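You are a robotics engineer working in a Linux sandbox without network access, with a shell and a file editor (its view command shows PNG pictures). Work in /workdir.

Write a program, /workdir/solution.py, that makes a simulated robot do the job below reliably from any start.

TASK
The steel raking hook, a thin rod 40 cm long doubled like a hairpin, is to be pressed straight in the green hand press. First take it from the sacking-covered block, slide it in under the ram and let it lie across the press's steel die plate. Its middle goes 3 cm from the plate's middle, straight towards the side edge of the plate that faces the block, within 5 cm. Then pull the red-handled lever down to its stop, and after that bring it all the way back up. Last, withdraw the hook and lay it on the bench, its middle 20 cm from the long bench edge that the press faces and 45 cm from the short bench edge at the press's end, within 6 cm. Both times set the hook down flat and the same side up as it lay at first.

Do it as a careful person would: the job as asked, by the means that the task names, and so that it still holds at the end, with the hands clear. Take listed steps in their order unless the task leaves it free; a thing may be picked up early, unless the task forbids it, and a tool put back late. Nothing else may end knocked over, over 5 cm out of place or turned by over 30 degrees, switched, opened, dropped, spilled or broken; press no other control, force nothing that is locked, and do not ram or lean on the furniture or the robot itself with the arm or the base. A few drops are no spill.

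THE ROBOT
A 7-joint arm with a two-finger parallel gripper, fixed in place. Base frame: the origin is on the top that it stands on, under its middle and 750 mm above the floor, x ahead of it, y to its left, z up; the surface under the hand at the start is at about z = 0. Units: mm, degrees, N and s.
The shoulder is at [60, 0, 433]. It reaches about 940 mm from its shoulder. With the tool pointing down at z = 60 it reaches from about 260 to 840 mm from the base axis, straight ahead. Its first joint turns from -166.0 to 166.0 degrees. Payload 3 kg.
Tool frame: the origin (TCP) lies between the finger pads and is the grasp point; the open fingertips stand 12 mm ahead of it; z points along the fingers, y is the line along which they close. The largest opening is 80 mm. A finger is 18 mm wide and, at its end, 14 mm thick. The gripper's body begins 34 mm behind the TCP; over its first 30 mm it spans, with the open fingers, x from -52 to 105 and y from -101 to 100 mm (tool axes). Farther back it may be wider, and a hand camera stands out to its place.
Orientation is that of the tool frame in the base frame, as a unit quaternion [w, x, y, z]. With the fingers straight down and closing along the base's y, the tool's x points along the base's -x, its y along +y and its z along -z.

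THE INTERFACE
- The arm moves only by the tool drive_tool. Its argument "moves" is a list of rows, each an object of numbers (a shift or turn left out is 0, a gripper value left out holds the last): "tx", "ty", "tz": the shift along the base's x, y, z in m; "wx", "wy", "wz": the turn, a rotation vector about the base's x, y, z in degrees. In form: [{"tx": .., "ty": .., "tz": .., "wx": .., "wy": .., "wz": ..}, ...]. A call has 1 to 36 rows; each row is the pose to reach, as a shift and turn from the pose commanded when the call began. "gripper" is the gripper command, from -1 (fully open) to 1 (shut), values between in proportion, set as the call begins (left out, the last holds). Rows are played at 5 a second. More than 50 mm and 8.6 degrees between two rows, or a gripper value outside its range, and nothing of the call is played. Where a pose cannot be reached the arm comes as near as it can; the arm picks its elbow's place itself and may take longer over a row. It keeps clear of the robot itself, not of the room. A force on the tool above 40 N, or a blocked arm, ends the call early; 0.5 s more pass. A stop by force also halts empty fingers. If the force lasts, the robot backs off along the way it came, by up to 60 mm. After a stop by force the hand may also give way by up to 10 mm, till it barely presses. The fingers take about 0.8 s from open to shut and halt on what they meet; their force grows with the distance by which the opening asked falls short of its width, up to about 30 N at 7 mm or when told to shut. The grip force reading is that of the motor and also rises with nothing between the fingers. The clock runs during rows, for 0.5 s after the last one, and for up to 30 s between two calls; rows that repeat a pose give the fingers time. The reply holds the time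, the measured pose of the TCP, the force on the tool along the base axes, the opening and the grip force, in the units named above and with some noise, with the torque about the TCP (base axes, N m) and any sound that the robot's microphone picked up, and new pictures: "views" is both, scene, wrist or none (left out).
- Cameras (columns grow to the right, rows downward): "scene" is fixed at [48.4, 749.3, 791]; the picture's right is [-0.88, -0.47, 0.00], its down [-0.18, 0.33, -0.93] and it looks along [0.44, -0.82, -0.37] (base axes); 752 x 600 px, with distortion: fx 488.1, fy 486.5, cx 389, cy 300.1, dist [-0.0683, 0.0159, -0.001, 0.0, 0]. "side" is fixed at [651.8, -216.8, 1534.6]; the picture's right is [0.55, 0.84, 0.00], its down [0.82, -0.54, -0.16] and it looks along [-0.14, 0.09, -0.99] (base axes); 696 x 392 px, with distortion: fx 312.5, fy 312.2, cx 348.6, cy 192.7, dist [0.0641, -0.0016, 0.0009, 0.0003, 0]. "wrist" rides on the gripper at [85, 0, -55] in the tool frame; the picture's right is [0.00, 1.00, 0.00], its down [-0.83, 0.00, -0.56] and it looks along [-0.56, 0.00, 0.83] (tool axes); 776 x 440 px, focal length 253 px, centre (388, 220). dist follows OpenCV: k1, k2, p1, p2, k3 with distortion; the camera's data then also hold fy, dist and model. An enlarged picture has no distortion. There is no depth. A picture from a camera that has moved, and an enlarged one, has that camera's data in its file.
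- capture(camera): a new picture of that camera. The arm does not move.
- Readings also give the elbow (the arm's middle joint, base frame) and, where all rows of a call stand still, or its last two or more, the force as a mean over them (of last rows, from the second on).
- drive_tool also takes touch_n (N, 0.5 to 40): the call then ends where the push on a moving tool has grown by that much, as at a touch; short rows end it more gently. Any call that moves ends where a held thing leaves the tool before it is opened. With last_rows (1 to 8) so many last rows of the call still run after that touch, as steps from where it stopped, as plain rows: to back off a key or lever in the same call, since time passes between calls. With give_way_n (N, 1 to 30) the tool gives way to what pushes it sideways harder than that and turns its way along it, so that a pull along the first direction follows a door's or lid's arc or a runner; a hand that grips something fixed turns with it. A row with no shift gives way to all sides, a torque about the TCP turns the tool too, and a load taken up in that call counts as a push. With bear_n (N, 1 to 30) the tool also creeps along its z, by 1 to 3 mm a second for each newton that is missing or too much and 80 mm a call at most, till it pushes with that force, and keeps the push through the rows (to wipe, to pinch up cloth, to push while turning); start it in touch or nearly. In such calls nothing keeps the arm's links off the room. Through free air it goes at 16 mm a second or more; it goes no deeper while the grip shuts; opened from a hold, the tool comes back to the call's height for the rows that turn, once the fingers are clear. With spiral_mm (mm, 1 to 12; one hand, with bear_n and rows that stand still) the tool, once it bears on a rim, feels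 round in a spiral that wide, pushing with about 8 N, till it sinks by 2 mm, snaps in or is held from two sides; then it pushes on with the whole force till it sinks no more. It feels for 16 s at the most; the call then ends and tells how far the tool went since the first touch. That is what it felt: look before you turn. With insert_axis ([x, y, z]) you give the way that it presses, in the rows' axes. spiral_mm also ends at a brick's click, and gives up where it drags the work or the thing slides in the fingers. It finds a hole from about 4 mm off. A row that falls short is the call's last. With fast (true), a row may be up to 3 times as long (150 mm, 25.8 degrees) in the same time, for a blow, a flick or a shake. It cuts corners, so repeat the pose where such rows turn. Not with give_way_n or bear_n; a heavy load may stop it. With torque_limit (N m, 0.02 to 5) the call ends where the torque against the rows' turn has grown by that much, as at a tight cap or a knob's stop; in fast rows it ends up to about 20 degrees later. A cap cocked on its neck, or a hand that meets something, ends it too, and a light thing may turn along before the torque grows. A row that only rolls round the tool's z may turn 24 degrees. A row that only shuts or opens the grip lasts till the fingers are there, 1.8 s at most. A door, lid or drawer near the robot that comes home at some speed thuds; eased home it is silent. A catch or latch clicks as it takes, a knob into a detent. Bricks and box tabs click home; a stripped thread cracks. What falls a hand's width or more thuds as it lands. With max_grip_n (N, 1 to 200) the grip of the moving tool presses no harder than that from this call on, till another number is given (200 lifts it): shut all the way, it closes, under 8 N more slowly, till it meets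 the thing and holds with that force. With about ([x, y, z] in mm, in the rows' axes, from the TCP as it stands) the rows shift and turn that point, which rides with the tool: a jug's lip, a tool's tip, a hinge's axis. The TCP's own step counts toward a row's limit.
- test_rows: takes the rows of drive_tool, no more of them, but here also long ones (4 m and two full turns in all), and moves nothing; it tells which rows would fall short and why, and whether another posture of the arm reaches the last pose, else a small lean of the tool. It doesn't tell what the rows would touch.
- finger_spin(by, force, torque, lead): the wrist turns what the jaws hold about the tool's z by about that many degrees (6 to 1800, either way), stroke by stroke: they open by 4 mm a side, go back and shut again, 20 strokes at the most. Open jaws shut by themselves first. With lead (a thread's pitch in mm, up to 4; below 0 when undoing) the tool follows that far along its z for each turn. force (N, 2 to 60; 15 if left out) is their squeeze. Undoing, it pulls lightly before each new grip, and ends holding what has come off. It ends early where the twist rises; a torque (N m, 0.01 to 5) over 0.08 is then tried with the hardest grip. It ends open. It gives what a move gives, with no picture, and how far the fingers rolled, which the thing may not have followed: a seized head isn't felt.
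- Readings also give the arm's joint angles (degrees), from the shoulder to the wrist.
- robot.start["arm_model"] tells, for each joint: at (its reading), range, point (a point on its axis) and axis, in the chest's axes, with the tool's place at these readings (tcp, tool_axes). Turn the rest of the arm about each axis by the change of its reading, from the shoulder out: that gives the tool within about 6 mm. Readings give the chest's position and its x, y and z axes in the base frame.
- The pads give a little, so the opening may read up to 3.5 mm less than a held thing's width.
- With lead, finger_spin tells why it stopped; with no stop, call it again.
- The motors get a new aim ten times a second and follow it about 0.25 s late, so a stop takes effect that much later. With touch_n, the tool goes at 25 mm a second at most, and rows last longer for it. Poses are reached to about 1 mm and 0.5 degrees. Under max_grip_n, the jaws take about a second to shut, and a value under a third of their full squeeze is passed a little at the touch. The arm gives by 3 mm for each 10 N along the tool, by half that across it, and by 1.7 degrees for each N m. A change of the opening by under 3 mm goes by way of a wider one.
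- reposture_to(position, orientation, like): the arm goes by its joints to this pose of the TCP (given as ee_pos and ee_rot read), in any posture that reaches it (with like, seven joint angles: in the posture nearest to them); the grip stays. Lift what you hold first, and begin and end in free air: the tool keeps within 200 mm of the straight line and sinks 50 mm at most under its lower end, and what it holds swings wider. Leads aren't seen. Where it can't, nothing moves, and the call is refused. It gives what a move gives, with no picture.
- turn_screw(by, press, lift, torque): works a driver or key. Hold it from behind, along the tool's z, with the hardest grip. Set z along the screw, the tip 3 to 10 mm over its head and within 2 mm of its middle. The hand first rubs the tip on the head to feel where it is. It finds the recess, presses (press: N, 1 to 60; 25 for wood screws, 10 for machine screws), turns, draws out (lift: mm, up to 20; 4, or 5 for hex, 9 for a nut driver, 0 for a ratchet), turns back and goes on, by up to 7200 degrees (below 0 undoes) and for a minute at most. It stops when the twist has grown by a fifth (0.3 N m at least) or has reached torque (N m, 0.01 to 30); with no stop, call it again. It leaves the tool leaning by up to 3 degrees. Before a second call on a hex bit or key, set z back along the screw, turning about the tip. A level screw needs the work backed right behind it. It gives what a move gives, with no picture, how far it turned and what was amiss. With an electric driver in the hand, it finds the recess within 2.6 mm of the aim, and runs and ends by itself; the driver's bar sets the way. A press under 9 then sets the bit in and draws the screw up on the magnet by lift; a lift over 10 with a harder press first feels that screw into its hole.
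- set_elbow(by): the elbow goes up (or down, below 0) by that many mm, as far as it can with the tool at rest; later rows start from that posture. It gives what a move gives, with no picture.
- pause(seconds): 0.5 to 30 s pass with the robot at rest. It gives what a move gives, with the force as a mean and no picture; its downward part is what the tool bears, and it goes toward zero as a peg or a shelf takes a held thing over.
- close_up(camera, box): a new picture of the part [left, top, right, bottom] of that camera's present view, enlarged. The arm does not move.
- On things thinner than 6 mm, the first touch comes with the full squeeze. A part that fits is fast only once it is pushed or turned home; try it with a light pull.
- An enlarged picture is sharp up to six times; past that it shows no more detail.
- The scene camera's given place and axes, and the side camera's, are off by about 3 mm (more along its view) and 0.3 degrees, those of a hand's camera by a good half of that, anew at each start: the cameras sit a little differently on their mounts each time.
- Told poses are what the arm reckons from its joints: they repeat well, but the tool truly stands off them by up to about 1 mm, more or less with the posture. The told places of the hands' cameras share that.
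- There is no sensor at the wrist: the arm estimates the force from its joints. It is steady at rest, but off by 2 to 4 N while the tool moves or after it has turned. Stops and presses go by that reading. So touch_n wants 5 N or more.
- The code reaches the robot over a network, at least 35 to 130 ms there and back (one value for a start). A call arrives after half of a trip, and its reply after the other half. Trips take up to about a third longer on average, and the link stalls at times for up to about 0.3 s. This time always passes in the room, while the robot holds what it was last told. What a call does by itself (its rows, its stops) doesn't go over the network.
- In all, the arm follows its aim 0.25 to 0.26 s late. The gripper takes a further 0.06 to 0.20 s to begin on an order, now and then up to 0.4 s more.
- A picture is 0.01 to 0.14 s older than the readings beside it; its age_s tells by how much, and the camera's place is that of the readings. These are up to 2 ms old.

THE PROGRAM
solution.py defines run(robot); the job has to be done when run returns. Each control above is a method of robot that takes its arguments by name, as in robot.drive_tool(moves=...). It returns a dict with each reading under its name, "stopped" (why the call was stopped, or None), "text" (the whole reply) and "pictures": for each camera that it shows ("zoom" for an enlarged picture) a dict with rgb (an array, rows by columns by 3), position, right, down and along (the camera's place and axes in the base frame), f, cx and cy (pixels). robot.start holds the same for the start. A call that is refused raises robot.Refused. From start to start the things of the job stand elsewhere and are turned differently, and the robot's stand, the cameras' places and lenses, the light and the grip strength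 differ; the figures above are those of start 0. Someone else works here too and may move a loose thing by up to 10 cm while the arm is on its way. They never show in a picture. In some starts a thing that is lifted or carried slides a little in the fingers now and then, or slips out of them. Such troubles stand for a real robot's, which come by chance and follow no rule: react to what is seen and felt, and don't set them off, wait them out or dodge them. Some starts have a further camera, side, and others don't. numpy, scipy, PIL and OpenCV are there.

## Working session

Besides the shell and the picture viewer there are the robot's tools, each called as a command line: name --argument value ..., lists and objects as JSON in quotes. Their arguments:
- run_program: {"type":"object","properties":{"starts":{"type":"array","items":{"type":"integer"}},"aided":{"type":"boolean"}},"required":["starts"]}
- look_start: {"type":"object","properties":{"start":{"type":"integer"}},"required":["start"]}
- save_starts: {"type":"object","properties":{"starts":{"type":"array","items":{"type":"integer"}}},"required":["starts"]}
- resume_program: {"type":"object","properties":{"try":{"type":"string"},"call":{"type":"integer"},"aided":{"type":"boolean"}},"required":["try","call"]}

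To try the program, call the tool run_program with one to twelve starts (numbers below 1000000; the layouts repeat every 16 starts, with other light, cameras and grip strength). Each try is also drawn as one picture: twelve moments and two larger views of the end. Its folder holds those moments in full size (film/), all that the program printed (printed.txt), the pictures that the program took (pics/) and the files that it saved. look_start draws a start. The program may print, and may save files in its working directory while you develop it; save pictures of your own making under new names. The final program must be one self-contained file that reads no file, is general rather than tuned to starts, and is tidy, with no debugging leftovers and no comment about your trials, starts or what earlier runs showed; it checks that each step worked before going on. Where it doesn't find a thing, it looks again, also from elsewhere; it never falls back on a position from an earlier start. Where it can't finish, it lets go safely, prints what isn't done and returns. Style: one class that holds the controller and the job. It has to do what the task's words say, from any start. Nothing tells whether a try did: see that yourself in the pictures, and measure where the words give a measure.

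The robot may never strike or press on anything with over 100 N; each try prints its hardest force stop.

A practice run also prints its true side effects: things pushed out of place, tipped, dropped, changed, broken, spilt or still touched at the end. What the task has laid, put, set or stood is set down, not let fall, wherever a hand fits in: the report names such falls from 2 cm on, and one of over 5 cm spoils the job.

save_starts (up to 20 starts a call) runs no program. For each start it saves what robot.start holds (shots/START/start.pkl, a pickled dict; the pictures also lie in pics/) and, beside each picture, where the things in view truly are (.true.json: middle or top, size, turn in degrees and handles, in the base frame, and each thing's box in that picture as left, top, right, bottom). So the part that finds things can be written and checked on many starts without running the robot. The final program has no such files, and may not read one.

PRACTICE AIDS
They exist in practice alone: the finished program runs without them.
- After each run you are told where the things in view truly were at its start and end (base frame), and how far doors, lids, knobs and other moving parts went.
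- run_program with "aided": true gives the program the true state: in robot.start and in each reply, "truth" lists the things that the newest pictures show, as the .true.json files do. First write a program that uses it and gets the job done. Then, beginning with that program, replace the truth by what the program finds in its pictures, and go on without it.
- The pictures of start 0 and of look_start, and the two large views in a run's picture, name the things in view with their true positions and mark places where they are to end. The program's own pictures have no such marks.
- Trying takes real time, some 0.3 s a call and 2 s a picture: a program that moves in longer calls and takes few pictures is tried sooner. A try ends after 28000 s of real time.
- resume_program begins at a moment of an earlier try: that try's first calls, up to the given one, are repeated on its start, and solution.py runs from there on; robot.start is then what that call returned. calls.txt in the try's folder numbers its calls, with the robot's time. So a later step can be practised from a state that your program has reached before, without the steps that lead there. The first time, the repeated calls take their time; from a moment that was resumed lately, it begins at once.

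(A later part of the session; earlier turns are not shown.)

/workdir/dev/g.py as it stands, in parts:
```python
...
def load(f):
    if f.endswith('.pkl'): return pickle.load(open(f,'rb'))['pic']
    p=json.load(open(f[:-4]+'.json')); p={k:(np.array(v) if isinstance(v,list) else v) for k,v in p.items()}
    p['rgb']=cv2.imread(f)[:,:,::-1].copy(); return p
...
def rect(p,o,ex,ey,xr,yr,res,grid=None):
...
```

View /tmp/a.png

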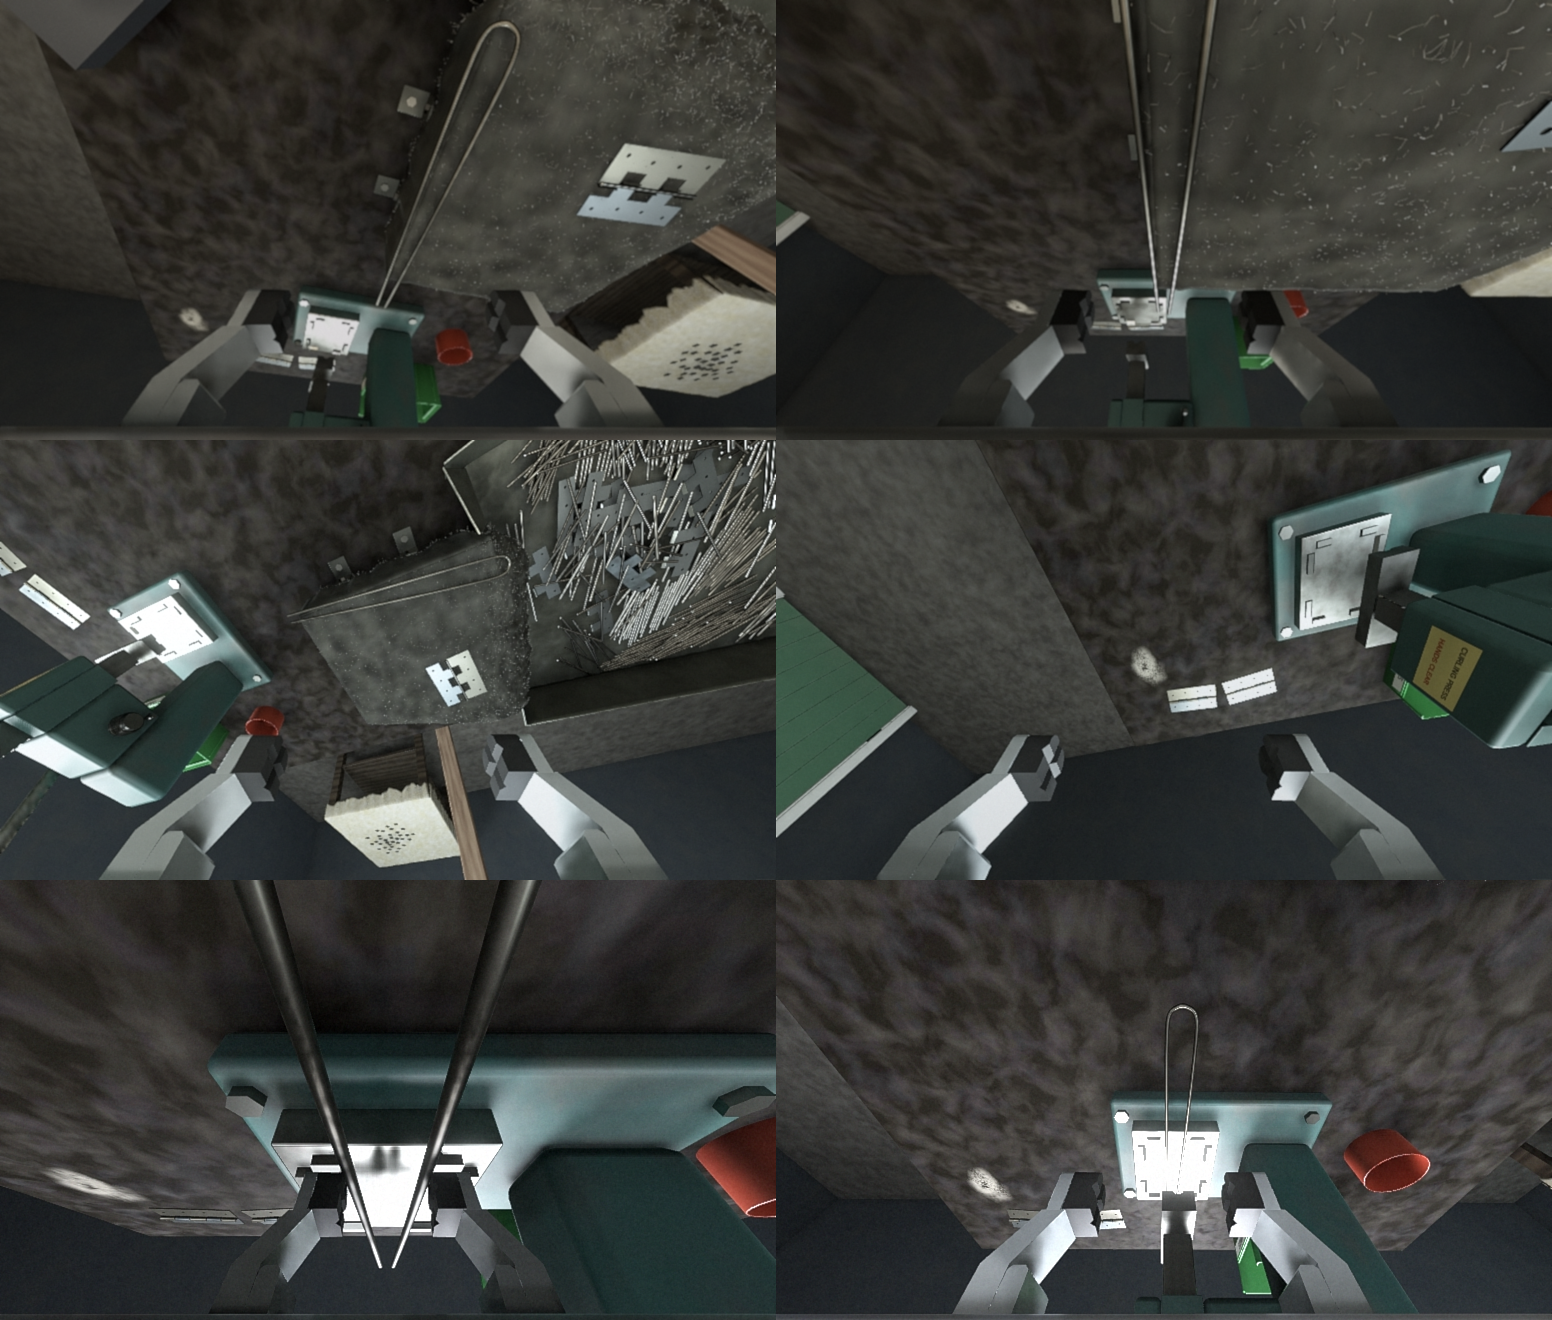

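```bash
mkdir -p /workdir/src; cd /workdir; cat > src/00_head.py <<'EOF'
"""Press the raking hook straight in the hand press and lay it on the bench.

Lengths are in mm, angles in degrees, poses are 4 x 4 matrices.
Press frame: origin in the middle of the die plate's top, x to the side of the
lever, y towards the column, z up.
Hook frame: origin in its middle, x from the loop to the tips, z up.
"""
import cv2
import numpy as np
from scipy.optimize import least_squares
from scipy.spatial.transform import Rotation

UP = np.array([0.0, 0.0, 1.0])

# The hook: centre line of the rod.
ROD_RADIUS = 3.0
LOOP_END, LEGS_START, TIPS = -195.0, -178.0, 195.0
HALF_SPREAD, TAPER = 13.4, 0.0283


def pose(at=(0, 0, 0), yaw=0.0, pitch=0.0, roll=0.0):
    """A shift, then turns about z, the new y and the new x."""
    result = np.eye(4)
    result[:3, :3] = Rotation.from_euler("ZYX", [yaw, pitch, roll], degrees=True).as_matrix()
    result[:3, 3] = at
    return result


def angles(frame):
    """Yaw, pitch and roll of a pose."""
    return Rotation.from_matrix(frame[:3, :3]).as_euler("ZYX", degrees=True)


def apply(frame, points):
    return np.asarray(points, float) @ frame[:3, :3].T + frame[:3, 3]


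def inverse(frame):
    return np.linalg.inv(frame)


def unit(vectors):
    return vectors / np.linalg.norm(vectors, axis=-1, keepdims=True)


def wrap(angle):
    return (angle + 180.0) % 360.0 - 180.0


def project(picture, points):
    """Pixels (column, row) of points in the base frame; negative where out of sight."""
    ray = np.asarray(points, float) - picture["position"]
    depth = ray @ picture["along"]
    ahead = depth > 1.0
    depth = np.where(ahead, depth, 1.0)
    x, y = ray @ picture["right"] / depth, ray @ picture["down"] / depth
    if picture.get("dist") is not None:
        k1, k2, p1, p2, k3 = picture["dist"]
        r2 = x * x + y * y
        ahead &= r2 < 2.5
        gain = 1 + r2 * (k1 + r2 * (k2 + r2 * k3))
        x, y = (x * gain + 2 * p1 * x * y + p2 * (r2 + 2 * x * x),
                y * gain + p1 * (r2 + 2 * y * y) + 2 * p2 * x * y)
    pixels = np.stack([picture["cx"] + picture["f"] * x,
                       picture["cy"] + picture.get("fy", picture["f"]) * y], -1) - 0.5
    return np.where(ahead[..., None], pixels, -1e4)


def sample(image, picture, points):
    """Values of an image at the pixels of these points; NaN outside of it."""
    pixels = project(picture, points).astype(np.float32)
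    rows = pixels.reshape(-1, pixels.shape[-2], 2)
    values = cv2.remap(image, rows, None, cv2.INTER_LINEAR,
                       borderMode=cv2.BORDER_CONSTANT, borderValue=(np.nan,) * 4)
    return values.reshape(pixels.shape[:-1] + image.shape[2:])


def grid(xs, ys, z):
    x, y = np.meshgrid(xs, ys)
    return np.stack([x, y, np.full(x.shape, float(z))], -1)


EOF
cat > src/30_hook.py <<'EOF'
    # ------------------------------------------------------------ seeing the hook

    @staticmethod
    def prepare(picture, tool=None, gap=80.0):
        """Add a picture's log brightness, blanked where the own hand hides the view."""
        view = dict(picture)
        for key in ("position", "right", "down", "along"):
            view[key] = np.asarray(view[key], float)
        grey = np.log(np.asarray(view["rgb"], np.float32).mean(2) + 12.0)
        if tool is not None:
            hidden = np.zeros(grey.shape, np.uint8)
            parts = [((-30, 32), (-100, 100), (-45, -35))]
            for side in (-1, 1):
                inner = gap / 2 - 1
                parts.append(((-10, 10), (side * inner, side * (inner + 17)), (-14, 13)))
                parts.append(((-12, 12), (side * (inner + 3), side * (inner + 30)), (-40, -10)))
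            for xs, ys, zs in parts:
                corners = apply(tool, [(x, y, z) for x in xs for y in ys for z in zs])
                pixels = np.round(project(view, corners)).astype(np.int32)
                cv2.fillConvexPoly(hidden, cv2.convexHull(pixels), 1)
            grey[hidden > 0] = np.nan
        view["grey"] = grey
        return view

    @staticmethod
    def hook_pieces():
        """The hook's centre line as short straight pieces; the last five are the loop."""
        pieces = []
        marks = np.linspace(LEGS_START, TIPS, 16)
        for side in (-1, 1):
            leg = np.c_[marks, side * (HALF_SPREAD - TAPER * marks), 0 * marks]
            pieces += list(zip(leg[:-1], leg[1:]))
        turn = np.radians(np.linspace(-80, 80, 6))
        loop = np.c_[LEGS_START + (LOOP_END - LEGS_START) * np.cos(turn),
                     (HALF_SPREAD - TAPER * LEGS_START) * np.sin(turn), 0 * turn]
        return np.array(pieces + list(zip(loop[:-1], loop[1:])))

    def hook_guesses(self, view, centre, reach, heights, count=5):
        """Level poses at which thin ridges in the picture line up as a hairpin."""
        eye = view["position"]
        drops = eye[2] - np.asarray(heights, float)
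        drop = np.sqrt(drops.max() * drops.min())
        pixel = max(1.0, 0.85 * drop / view["f"])
        marks = np.arange(-reach - 230, reach + 230, pixel)
        plan = sample(view["grey"], view, grid(centre[0] + marks, centre[1] + marks, eye[2] - drop))
        unseen = cv2.dilate(np.isnan(plan).astype(np.uint8), np.ones((7, 7), np.uint8)) > 0
        plan = np.nan_to_num(plan, nan=4.0)
        x, y = np.meshgrid(np.arange(-12.0, 13), np.arange(-12.0, 13))
        ridges = []
        for turn in np.radians(np.arange(0, 180, 15)):
            along, across = x * np.cos(turn) + y * np.sin(turn), y * np.cos(turn) - x * np.sin(turn)
            bell = np.exp(-along ** 2 / 40 - across ** 2 / 2.6)
            kernel = bell * (across ** 2 - (bell * across ** 2).sum() / bell.sum())
            ridges.append(np.abs(cv2.filter2D(plan, -1, kernel)))
        ridges = np.array(ridges)
        clutter = cv2.blur(ridges.mean(0), (15, 15)) + 0.05
        ridges = np.clip(1.7 * (ridges / clutter - 1.2), 0, 7) * ~unseen
        maps = [np.pad(cv2.dilate(np.round(r).astype(np.uint8), np.ones((3, 3), np.uint8))[::2, ::2], 0)
                for r in ridges]
        cell, size = 2 * pixel, maps[0].shape[0]
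        pieces = self.hook_pieces()
        middles, steps = pieces.mean(1), pieces[:, 1] - pieces[:, 0]
        bearings = np.degrees(np.arctan2(steps[:, 1], steps[:, 0]))
        levels = np.geomspace(drops.min(), drops.max(), int(np.log(drops.max() / drops.min()) / 0.07) + 2)
        rim = int(200 * drop / drops.min() / cell) + 1
        maps = [np.pad(m, rim) for m in maps]
        found = []
        for yaw in np.arange(-180, 180, 1.5):
            turned = apply(pose(yaw=yaw), middles)
            channels = np.round((bearings + yaw) / 15).astype(int) % 12
            for level in levels:
                shifts = rim + np.round(turned[:, :2] * drop / level / cell).astype(int)
                total = np.zeros((size, size), np.uint8)
                for channel, (i, j) in zip(channels, shifts):
                    total += maps[channel][j:j + size, i:i + size]
                _, score, _, (i, j) = cv2.minMaxLoc(total)
                spot = np.array([centre[0] + marks[2 * i], centre[1] + marks[2 * j], eye[2] - drop])
                found.append((score, yaw, spot, eye + (spot - eye) * level / drop))
        guesses = []
        for score, yaw, spot, middle in sorted(found, key=lambda item: -item[0]):
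            if all(abs(wrap(yaw - y)) > 4 or np.linalg.norm(spot - s) > 25 for y, s, _ in guesses):
                guesses.append((yaw, spot, middle))
                if len(guesses) == count:
                    break
        return [pose(middle, yaw) for yaw, _, middle in guesses]

    @staticmethod
    def profiles(image, view, pieces, offsets):
        """Mean profile across each piece as this view shows it, and the direction across."""
        middles = pieces.mean(1)
        across = unit(np.cross(pieces[:, 1] - pieces[:, 0], middles - view["position"]))
        share = np.linspace(0.04, 0.96, 12)[None, :, None]
        line = pieces[:, :1] * (1 - share) + pieces[:, 1:] * share
        points = line[:, :, None] + across[:, None, None] * offsets[:, None]
        return sample(image, view, points).mean(1), across

    def rod_responses(self, view, pieces):
        """How much like a round rod the picture looks beside each piece."""
        offsets = np.arange(-15, 15.1, 0.5)
        profile, across = self.profiles(view["grey"], view, pieces, offsets)
        seen = ~np.isnan(profile[:, np.abs(offsets) < 4.1]).any(1)
        slope = np.nan_to_num(cv2.GaussianBlur(np.gradient(profile, axis=1), (3, 1), 0))
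        window = np.clip(5.0 - np.abs(np.arange(-4.5, 4.6, 0.5)), 0, 2)[None] / 2
        rising = cv2.filter2D(np.maximum(slope, 0), -1, window)
        falling = cv2.filter2D(np.maximum(-slope, 0), -1, window)
        response = np.sqrt(np.maximum(rising * falling, 0))
        return offsets[8:-8], response[:, 8:-8], across, seen

    @staticmethod
    def peaks(offsets, response, spread):
        """Place and height of each row's peak, near ones preferred."""
        best = np.argmax(response * np.exp(-0.5 * (offsets / spread) ** 2), 1)
        height = response[np.arange(len(best)), best]
        near = np.abs(offsets - offsets[best][:, None]) < 2.1
        weight = np.maximum(response - 0.7 * height[:, None], 0) * near + 1e-9 * near
        return (weight * offsets).sum(1) / weight.sum(1), height

    @staticmethod
    def settle(start, current, points, across, shifts, weights, freedom, scale):
        """The pose that moves model points by the measured shifts, held loosely to the start."""
        goal = (apply(current, points) * across).sum(1) + shifts

        def moved(change):
            return start @ pose(change[:3], *change[3:])

        def residuals(change):
            miss = ((apply(moved(change), points) * across).sum(1) - goal) / scale
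            return np.r_[weights * np.sign(miss) * np.sqrt(np.log1p(miss ** 2)), change / freedom]

        now = inverse(start) @ current
        return moved(least_squares(residuals, np.r_[now[:3, 3], angles(now)], max_nfev=15).x)

    def fit_hook(self, views, start, freedom=(30, 30, 30, 8, 1, 2)):
        """Refine a pose of the hook; also gives the share of its visible length that fits."""
        pieces = self.hook_pieces()
        hook = start
        for spread in (7, 5, 3.5, 2.5, 2):
            rows = []
            for view in views:
                offsets, response, across, seen = self.rod_responses(view, apply(hook, pieces))
                shift, height = self.peaks(offsets, response, spread)
                shift[-5:], height[-5:] = self.peaks(offsets, response[-5:], 2 * spread)
                weight = np.clip(height / 0.25, 0, 1)
                rows.append((pieces.mean(1)[seen], across[seen], shift[seen], weight[seen]))
            rows = [np.concatenate(column) for column in zip(*rows)]
            if len(rows[0]) < 10:
                return start, 0.0
            hook = self.settle(start, hook, *rows, np.array(freedom, float), 0.3 * spread)
        return hook, min(self.hook_match(view, hook) for view in views)

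    def hook_match(self, view, hook):
        """Share of the hook's visible pieces that the view shows where the pose puts them."""
        offsets, response, _, seen = self.rod_responses(view, apply(hook, self.hook_pieces()))
        shift, height = self.peaks(offsets, response, 12.0)
        fits = (np.abs(shift) < 1.8) & (height > 0.06)
        return fits[seen].sum() / max(seen.sum(), 12)

EOF
cat > dev/lib.py <<'EOF'
import sys,glob,pickle,time,numpy as np,cv2
def build():
    return ''.join(open(f).read() for f in sorted(glob.glob('/workdir/src/*.py')))
src=build()
if 'class HookPressing' not in src:
    src=open('/workdir/src/00_head.py').read()+'class HookPressing:\n'+''.join(open(f).read() for f in sorted(glob.glob('/workdir/src/[1-8]*.py')))
exec(compile(src,'sol','exec'))
J=HookPressing.__new__(HookPressing)
def tool_of(pos,q):
    T=np.eye(4); T[:3,:3]=Rotation.from_quat([q[1],q[2],q[3],q[0]]).as_matrix(); T[:3,3]=pos; return T
def ld(f,gap=80):
    d=pickle.load(open(f,'rb')); v=J.prepare(d['pic'],tool_of(*d['ee']),gap); v['truth']={t['name']:t for t in d['truth'] or []}; v['tool']=tool_of(*d['ee']); return v
def true_hook(v):
    t=v['truth']['raking hook']; return pose(t['centre'],t['yaw'])@pose((0,-4,0),-1.4)
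def diff(A,B):
    d=inverse(A)@B; return np.r_[d[:3,3],angles(d)].round(1)
def draw(v,pieces,im=None,col=(0,255,0)):
    if im is None: im=v['rgb'][:,:,::-1].copy()
    for a,b in project(v,pieces):
        if min(a.min(),b.min())>-5000: cv2.line(im,tuple((a*16).astype(int)),tuple((b*16).astype(int)),col,1,cv2.LINE_AA,4)
    return im
np.set_printoptions(suppress=True,linewidth=160,precision=2)
EOF
cat > /tmp/t3.py <<'EOF'
import sys; sys.path.insert(0,'/workdir/dev')
from lib import *
for s in range(1,9):
    d=f'/workdir/runs/007_start{s}/'
    v=ld(d+'H1.pkl'); T=true_hook(v); t=time.time()
    G=J.hook_guesses(v,(520,200),300,(0,250)); t1=time.time()
    F=[J.fit_hook([v],g) for g in G]
    print(s,'t %.1f %.1f'%(t1-t,time.time()-t1),diff(T,G[0]),[round(q,2) for _,q in F])
    h,q=max(F,key=lambda f:f[1]); print('   H1',diff(T,h),q)
    v2=ld(d+'H2.pkl'); h,q=J.fit_hook([v,v2],h,(30,30,30,8,5,15)); print('   H2',diff(T,h),q)
    v3=ld(d+'H3.pkl',60); h,q=J.fit_hook([v,v2,v3],h,(30,30,30,8,5,15)); print('   H3',diff(T,h),q)
EOF
python3 /tmp/t3.py
```

```text
1 t 1.1 0.1 [  0.2  10.1 -16.9   0.9   0.    0. ] [np.float64(0.66), np.float64(0.37), np.float64(0.4), np.float64(0.43), np.float64(0.37)]
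   H1 [  0.2  10.1 -16.9   0.9   0.    0. ] 0.6571428571428571
   H2 [  0.2  10.1 -16.9   0.9   0.    0. ] 0.05714285714285714
   H3 [  0.2  10.1 -16.9   0.9   0.    0. ] 0.05714285714285714
2 t 1.0 0.1 [ -6.8   4.1 -16.9  -0.1   0.    0. ] [np.float64(0.71), np.float64(0.06), np.float64(0.46), np.float64(0.4), np.float64(0.31)]
   H1 [ -6.8   4.1 -16.9  -0.1   0.    0. ] 0.7142857142857143
   H2 [ -6.8   4.1 -16.9  -0.1   0.    0. ] 0.7142857142857143
   H3 [ -6.8   4.1 -16.9  -0.1   0.    0. ] 0.0
3 t 1.8 0.1 [ -9.3  22.2 -46.8  -0.6   0.    0. ] [np.float64(0.66), np.float64(0.71), np.float64(0.11), np.float64(0.29), np.float64(0.29)]
   H1 [ 2.  -3.7 11.1 -0.6 -0.  -0. ] 0.7142857142857143
   H2 [ 2.  -3.7 11.1 -0.6 -0.  -0. ] 0.6
   H3 [ 2.  -3.7 11.1 -0.6 -0.  -0. ] 0.0
4 t 1.7 0.1 [ 7.9 -4.3 11.1 -0.1  0.   0. ] [np.float64(0.91), np.float64(0.6), np.float64(0.43), np.float64(0.29), np.float64(0.37)]
   H1 [ 7.9 -4.3 11.1 -0.1  0.  -0. ] 0.9142857142857143
   H2 [ 7.9 -4.3 11.1 -0.1 -0.  -0. ] 0.5714285714285714
   H3 [ 7.9 -4.3 11.1 -0.1 -0.  -0. ] 0.4583333333333333
5 t 1.7 0.2 [ 5.4 -5.8 11.1 -0.6  0.   0. ] [np.float64(0.89), np.float64(0.23), np.float64(0.46), np.float64(0.37), np.float64(0.69)]
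   H1 [ 5.4 -5.8 11.1 -0.6  0.  -0. ] 0.8857142857142857
   H2 [ 5.4 -5.8 11.1 -0.6  0.  -0. ] 0.42857142857142855
   H3 [ 5.4 -5.8 11.1 -0.6  0.  -0. ] 0.041666666666666664
6 t 1.6 0.1 [ 0.9 -2.5 11.2 -0.1  0.   0. ] [np.float64(0.66), np.float64(0.2), np.float64(0.0), np.float64(0.34), np.float64(0.43)]
   H1 [ 0.9 -2.5 11.2 -0.1 -0.  -0. ] 0.6571428571428571
   H2 [ 0.9 -2.5 11.2 -0.1 -0.  -0. ] 0.6571428571428571
   H3 [ 0.9 -2.5 11.2 -0.1 -0.  -0. ] 0.5
7 t 1.7 0.2 [ -3.3   2.6 -16.9  -0.1   0.    0. ] [np.float64(0.43), np.float64(0.54), np.float64(0.54), np.float64(0.46), np.float64(0.26)]
   H1 [  9.7 -16.1  37.4  -0.1  -0.   -0. ] 0.5428571428571428
   H2 [  9.7 -16.1  37.4  -0.1  -0.   -0. ] 0.45714285714285713
   H3 [  9.7 -16.1  37.4  -0.1  -0.   -0. ] 0.11538461538461539
8 t 1.1 0.1 [-10.2  10.6 -46.8  -1.1   0.    0. ] [np.float64(0.46), np.float64(0.74), np.float64(0.14), np.float64(0.26), np.float64(0.11)]
   H1 [ 5.8 -4.5 11.2 -1.1 -0.   0. ] 0.7428571428571429
   H2 [ 5.8 -4.5 11.2 -1.1 -0.   0. ] 0.7428571428571429
   H3 [ 5.8 -4.5 11.2 -1.1 -0.   0. ] 0.20833333333333334
```

```bash
cd /workdir; python3 - <<'EOF'
s=open('src/30_hook.py').read()
a=s.index('        goal = (apply(current, points)'); b=s.index('    def fit_hook')
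s=s[:a]+'''        goal = (apply(current, points) * across).sum(1) + shifts
        for _ in range(6):
            miss = goal - (apply(current, points) * across).sum(1)
            local = across @ current[:3, :3]
            slopes = np.c_[local, np.radians(np.cross(points, local))[:, ::-1]]
            trust = weights ** 2 / (scale ** 2 + miss ** 2)
            gone = inverse(start) @ current
            step = np.linalg.solve(slopes.T * trust @ slopes + np.diag(freedom ** -2.0),
                                   slopes.T @ (trust * miss) - np.r_[gone[:3, 3], angles(gone)] / freedom ** 2)
            current = current @ pose(step[:3], *step[3:])
        return current

'''+s[b:]
open('src/30_hook.py','w').write(s)
s=open('src/00_head.py').read().replace('from scipy.optimize import least_squares\n','');open('src/00_head.py','w').write(s)
EOF
sed -i 's/\[round(q,2) for _,q in F\]/np.array([q for _,q in F])/; s/,q)$/,round(q,2))/' /tmp/t3.py; python3 /tmp/t3.py
```

```text
1 t 0.9 0.1 [  0.2  10.1 -16.9   0.9   0.    0. ] [0.63 0.6  0.63 0.51 0.43]
   H1 [ -2.1  17.5 -28.1   0.4  -0.   -0.3] 0.63
   H2 [ 5.3 -3.2  6.6 -0.1 -0.7 -9.2] 0.63
   H3 [ 4.5 -1.1  0.3 -0.1 -0.4 -5.8] 0.66
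2 t 0.9 0.1 [ -6.8   4.1 -16.9  -0.1   0.    0. ] [0.97 0.97 0.97 0.83 0.54]
   H1 [-1.1  1.4 -7.1  0.1 -0.  -0.3] 0.97
   H2 [ 2.2 -0.6 -2.9  0.6  1.  -2.9] 0.97
   H3 [ 1.5 -1.1 -1.6  0.2  0.1 -3.1] 0.97
3 t 0.9 0.1 [ -9.3  22.2 -46.8  -0.6   0.    0. ] [1.   1.   1.   0.86 0.8 ]
   H1 [ -2.5   7.5 -14.2  -0.1   0.    0.2] 1.0
   H2 [ 3.3  0.3  3.   0.8  2.1 -6.9] 0.97
   H3 [ 1.6  1.6 -0.6 -0.  -0.  -5.2] 0.97
4 t 0.9 0.1 [ 7.9 -4.3 11.1 -0.1  0.   0. ] [0.94 0.94 0.83 0.74 0.6 ]
   H1 [ 0.8  2.5 -7.3 -0.   0.1 -0.3] 0.94
   H2 [ 1.9 -0.4 -1.4 -0.1 -0.4 -7.2] 0.83
   H3 [ 2.8 -1.8  2.1  0.  -0.1 -9.8] 0.77
5 t 1.1 0.1 [ 5.4 -5.8 11.1 -0.6  0.   0. ] [0.97 0.97 0.86 0.91 0.86]
   H1 [-2.2 -0.  -4.6 -0.8 -0.  -0.5] 0.97
   H2 [-1.2 -0.9  0.2 -1.  -0.8 -2.5] 0.94
   H3 [-0.5 -0.5 -0.8 -0.7  0.1 -2.3] 0.94
6 t 1.3 0.1 [ 0.9 -2.5 11.2 -0.1  0.   0. ] [0.97 0.97 0.89 0.83 0.71]
   H1 [ 1.5  6.  -6.6 -0.   0.  -0.4] 0.97
   H2 [ 10.6 -10.7  34.9   0.7   1.5 -19.2] 0.83
   H3 [  3.9  -0.1   4.7  -0.1   0.2 -11.6] 0.6
7 t 0.8 0.1 [ -3.3   2.6 -16.9  -0.1   0.    0. ] [1.   1.   1.   0.83 0.74]
   H1 [ -2.1   2.9 -11.9  -0.2  -0.2  -0.4] 1.0
   H2 [ -2.6   8.8 -26.5  -0.1   0.1   9.2] 0.69
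   H3 [ 0.4  2.1 -6.1 -0.1 -0.3 -2.6] 0.89
8 t 0.8 0.1 [-10.2  10.6 -46.8  -1.1   0.    0. ] [0.94 0.94 0.94 0.94 0.46]
   H1 [ 2.5 -2.4  5.5 -0.3  0.5  0.7] 0.94
   H2 [ 5.1 -3.6  9.7  0.4  2.6 -4.9] 0.94
   H3 [ 1.4  1.3 -5.2 -0.2  0.6  9.3] 0.88
```

```bash
cd /workdir; cat > /tmp/t4.py <<'EOF'
import sys; sys.path.insert(0,'/workdir/dev')
from lib import *
from g import rect
ims=[]
for s,n in ((1,'H1'),(1,'H2'),(1,'H3'),(6,'H2'),(6,'H3'),(4,'H2'),(7,'H2'),(7,'H3')):
    v=ld(f'/workdir/runs/007_start{s}/{n}.pkl'); T=true_hook(v)
    im=rect(v,T[:3,3],T[:3,0],-T[:3,1],(-215,215),(-27,27),0.33); im=cv2.convertScaleAbs(im,alpha=110/np.median(im[:,500:900]))
    for p in J.hook_pieces()[:,0]: cv2.circle(im,(int((p[0]+215)/.33),int((27-p[1])/.33)),1,(0,0,255),-1)
    ims.append(im)
cv2.imwrite('/tmp/a.png',np.vstack(ims))
EOF
python3 /tmp/t4.py
```

```text
(no output)
```

View /tmp/a.png

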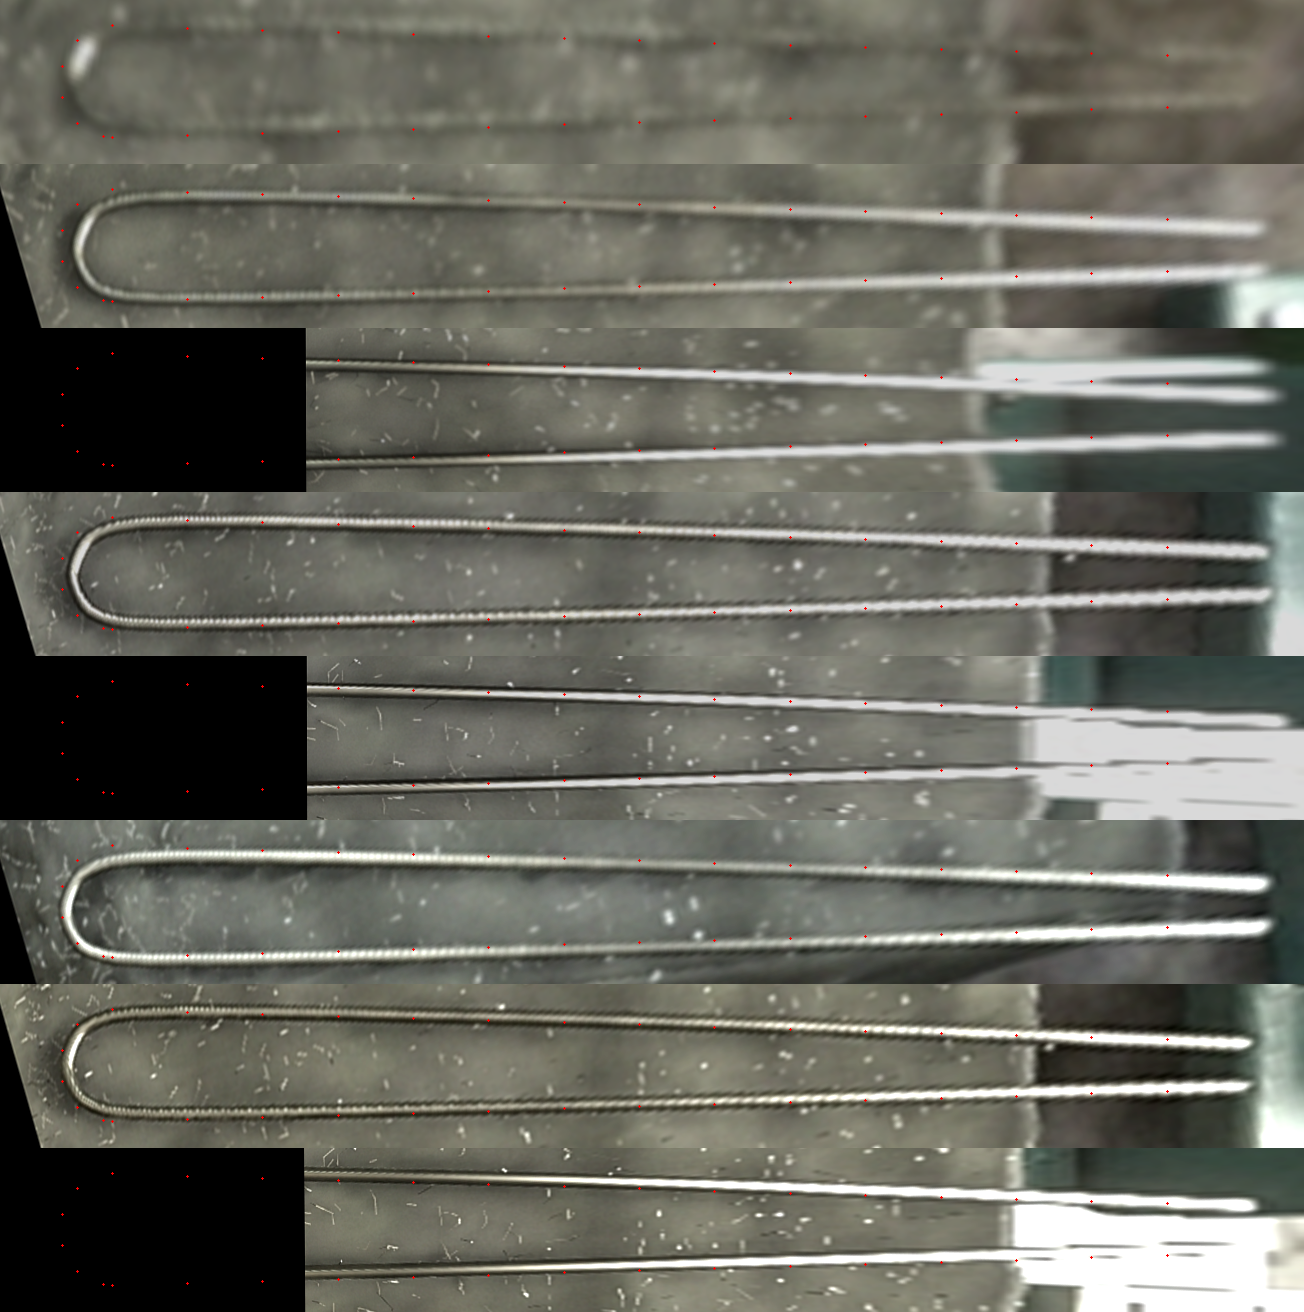

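```bash
cd /workdir; cat > /tmp/t4.py <<'EOF'
import sys; sys.path.insert(0,'/workdir/dev')
from lib import *
W=[];L=[]
for s in range(1,8):
    for n in ('H2','H3'):
        v=ld(f'/workdir/runs/007_start{s}/{n}.pkl',60); T=true_hook(v); P=J.hook_pieces()
        o,r,ac,seen=J.rod_responses(v,apply(T,P)); sh,h=J.peaks(o,r,4)
        loc=ac@T[:3,:3]; y=P.mean(1)[:,1]+sh/loc[:,1]; y[~seen]=np.nan
        W.append((y[15:30]-y[:15])/2)
    v=ld(f'/workdir/runs/007_start{s}/H2.pkl'); c=inverse(v['tool']); print(s,apply(c,v['position']),c[:3,:3]@v['along'],c[:3,:3]@v['right'],v['f'])
print(P.mean(1)[:15,0]); print(np.nanmedian(W,0)); print(P.mean(1)[15:30,1])
PR=pose((799,-247,60),-45)
def box(xs,ys,zs):
    c=np.array([(x,y,z) for x in xs for y in ys for z in zs],float)
    return np.array([(c[i],c[j]) for i in range(8) for j in range(i) if (c[i]!=c[j]).sum()==1])
B=np.concatenate([box((-112,112),(-98,226),(-60,-28)),box((-85,85),(-64,64),(-28,0)),box((-42,42),(105,210),(-28,305)),box((-42,42),(-55,105),(175,305)),box((-67,67),(-21,21),(89,115))])
ims=[]
for f in ('007_start4/H1','007_start4/B1','007_start3/P1z','007_start5/P2z'):
    v=ld(f'/workdir/runs/{f}.pkl'); ims.append(draw(v,apply(PR,B),col=(0,0,255)))
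cv2.imwrite('/tmp/a.png',np.vstack([np.hstack(ims[:2]),np.hstack(ims[2:])]))
EOF
python3 /tmp/t4.py
```

```text
1 [ 85.17  -0.04 -55.18] [-0.56  0.    0.83] [0. 1. 0.] 253.0
2 [ 85.15  -0.22 -55.08] [-0.56  0.    0.83] [ 0.  1. -0.] 253.0
3 [ 85.6   -0.02 -55.3 ] [-0.56  0.    0.83] [-0.  1. -0.] 253.0
4 [ 85.29  -0.03 -55.06] [-0.56  0.    0.83] [ 0.  1. -0.] 253.0
5 [ 84.99  -0.24 -54.82] [-0.56  0.    0.83] [ 0.  1. -0.] 253.0
6 [ 85.51  -0.49 -55.17] [-0.56  0.    0.83] [ 0.  1. -0.] 253.0
7 [ 84.78  -0.48 -54.67] [-0.56 -0.    0.83] [0. 1. 0.] 253.0
[-165.57 -140.7  -115.83  -90.97  -66.1   -41.23  -16.37    8.5    33.37   58.23   83.1   107.97  132.83  157.7   182.57]
[17.01 16.97 16.35 15.74 15.13 14.54 13.84 13.14 12.45 11.7  10.94 10.08  9.29  8.51  7.59]
[18.09 17.38 16.68 15.97 15.27 14.57 13.86 13.16 12.46 11.75 11.05 10.34  9.64  8.94  8.23]
```

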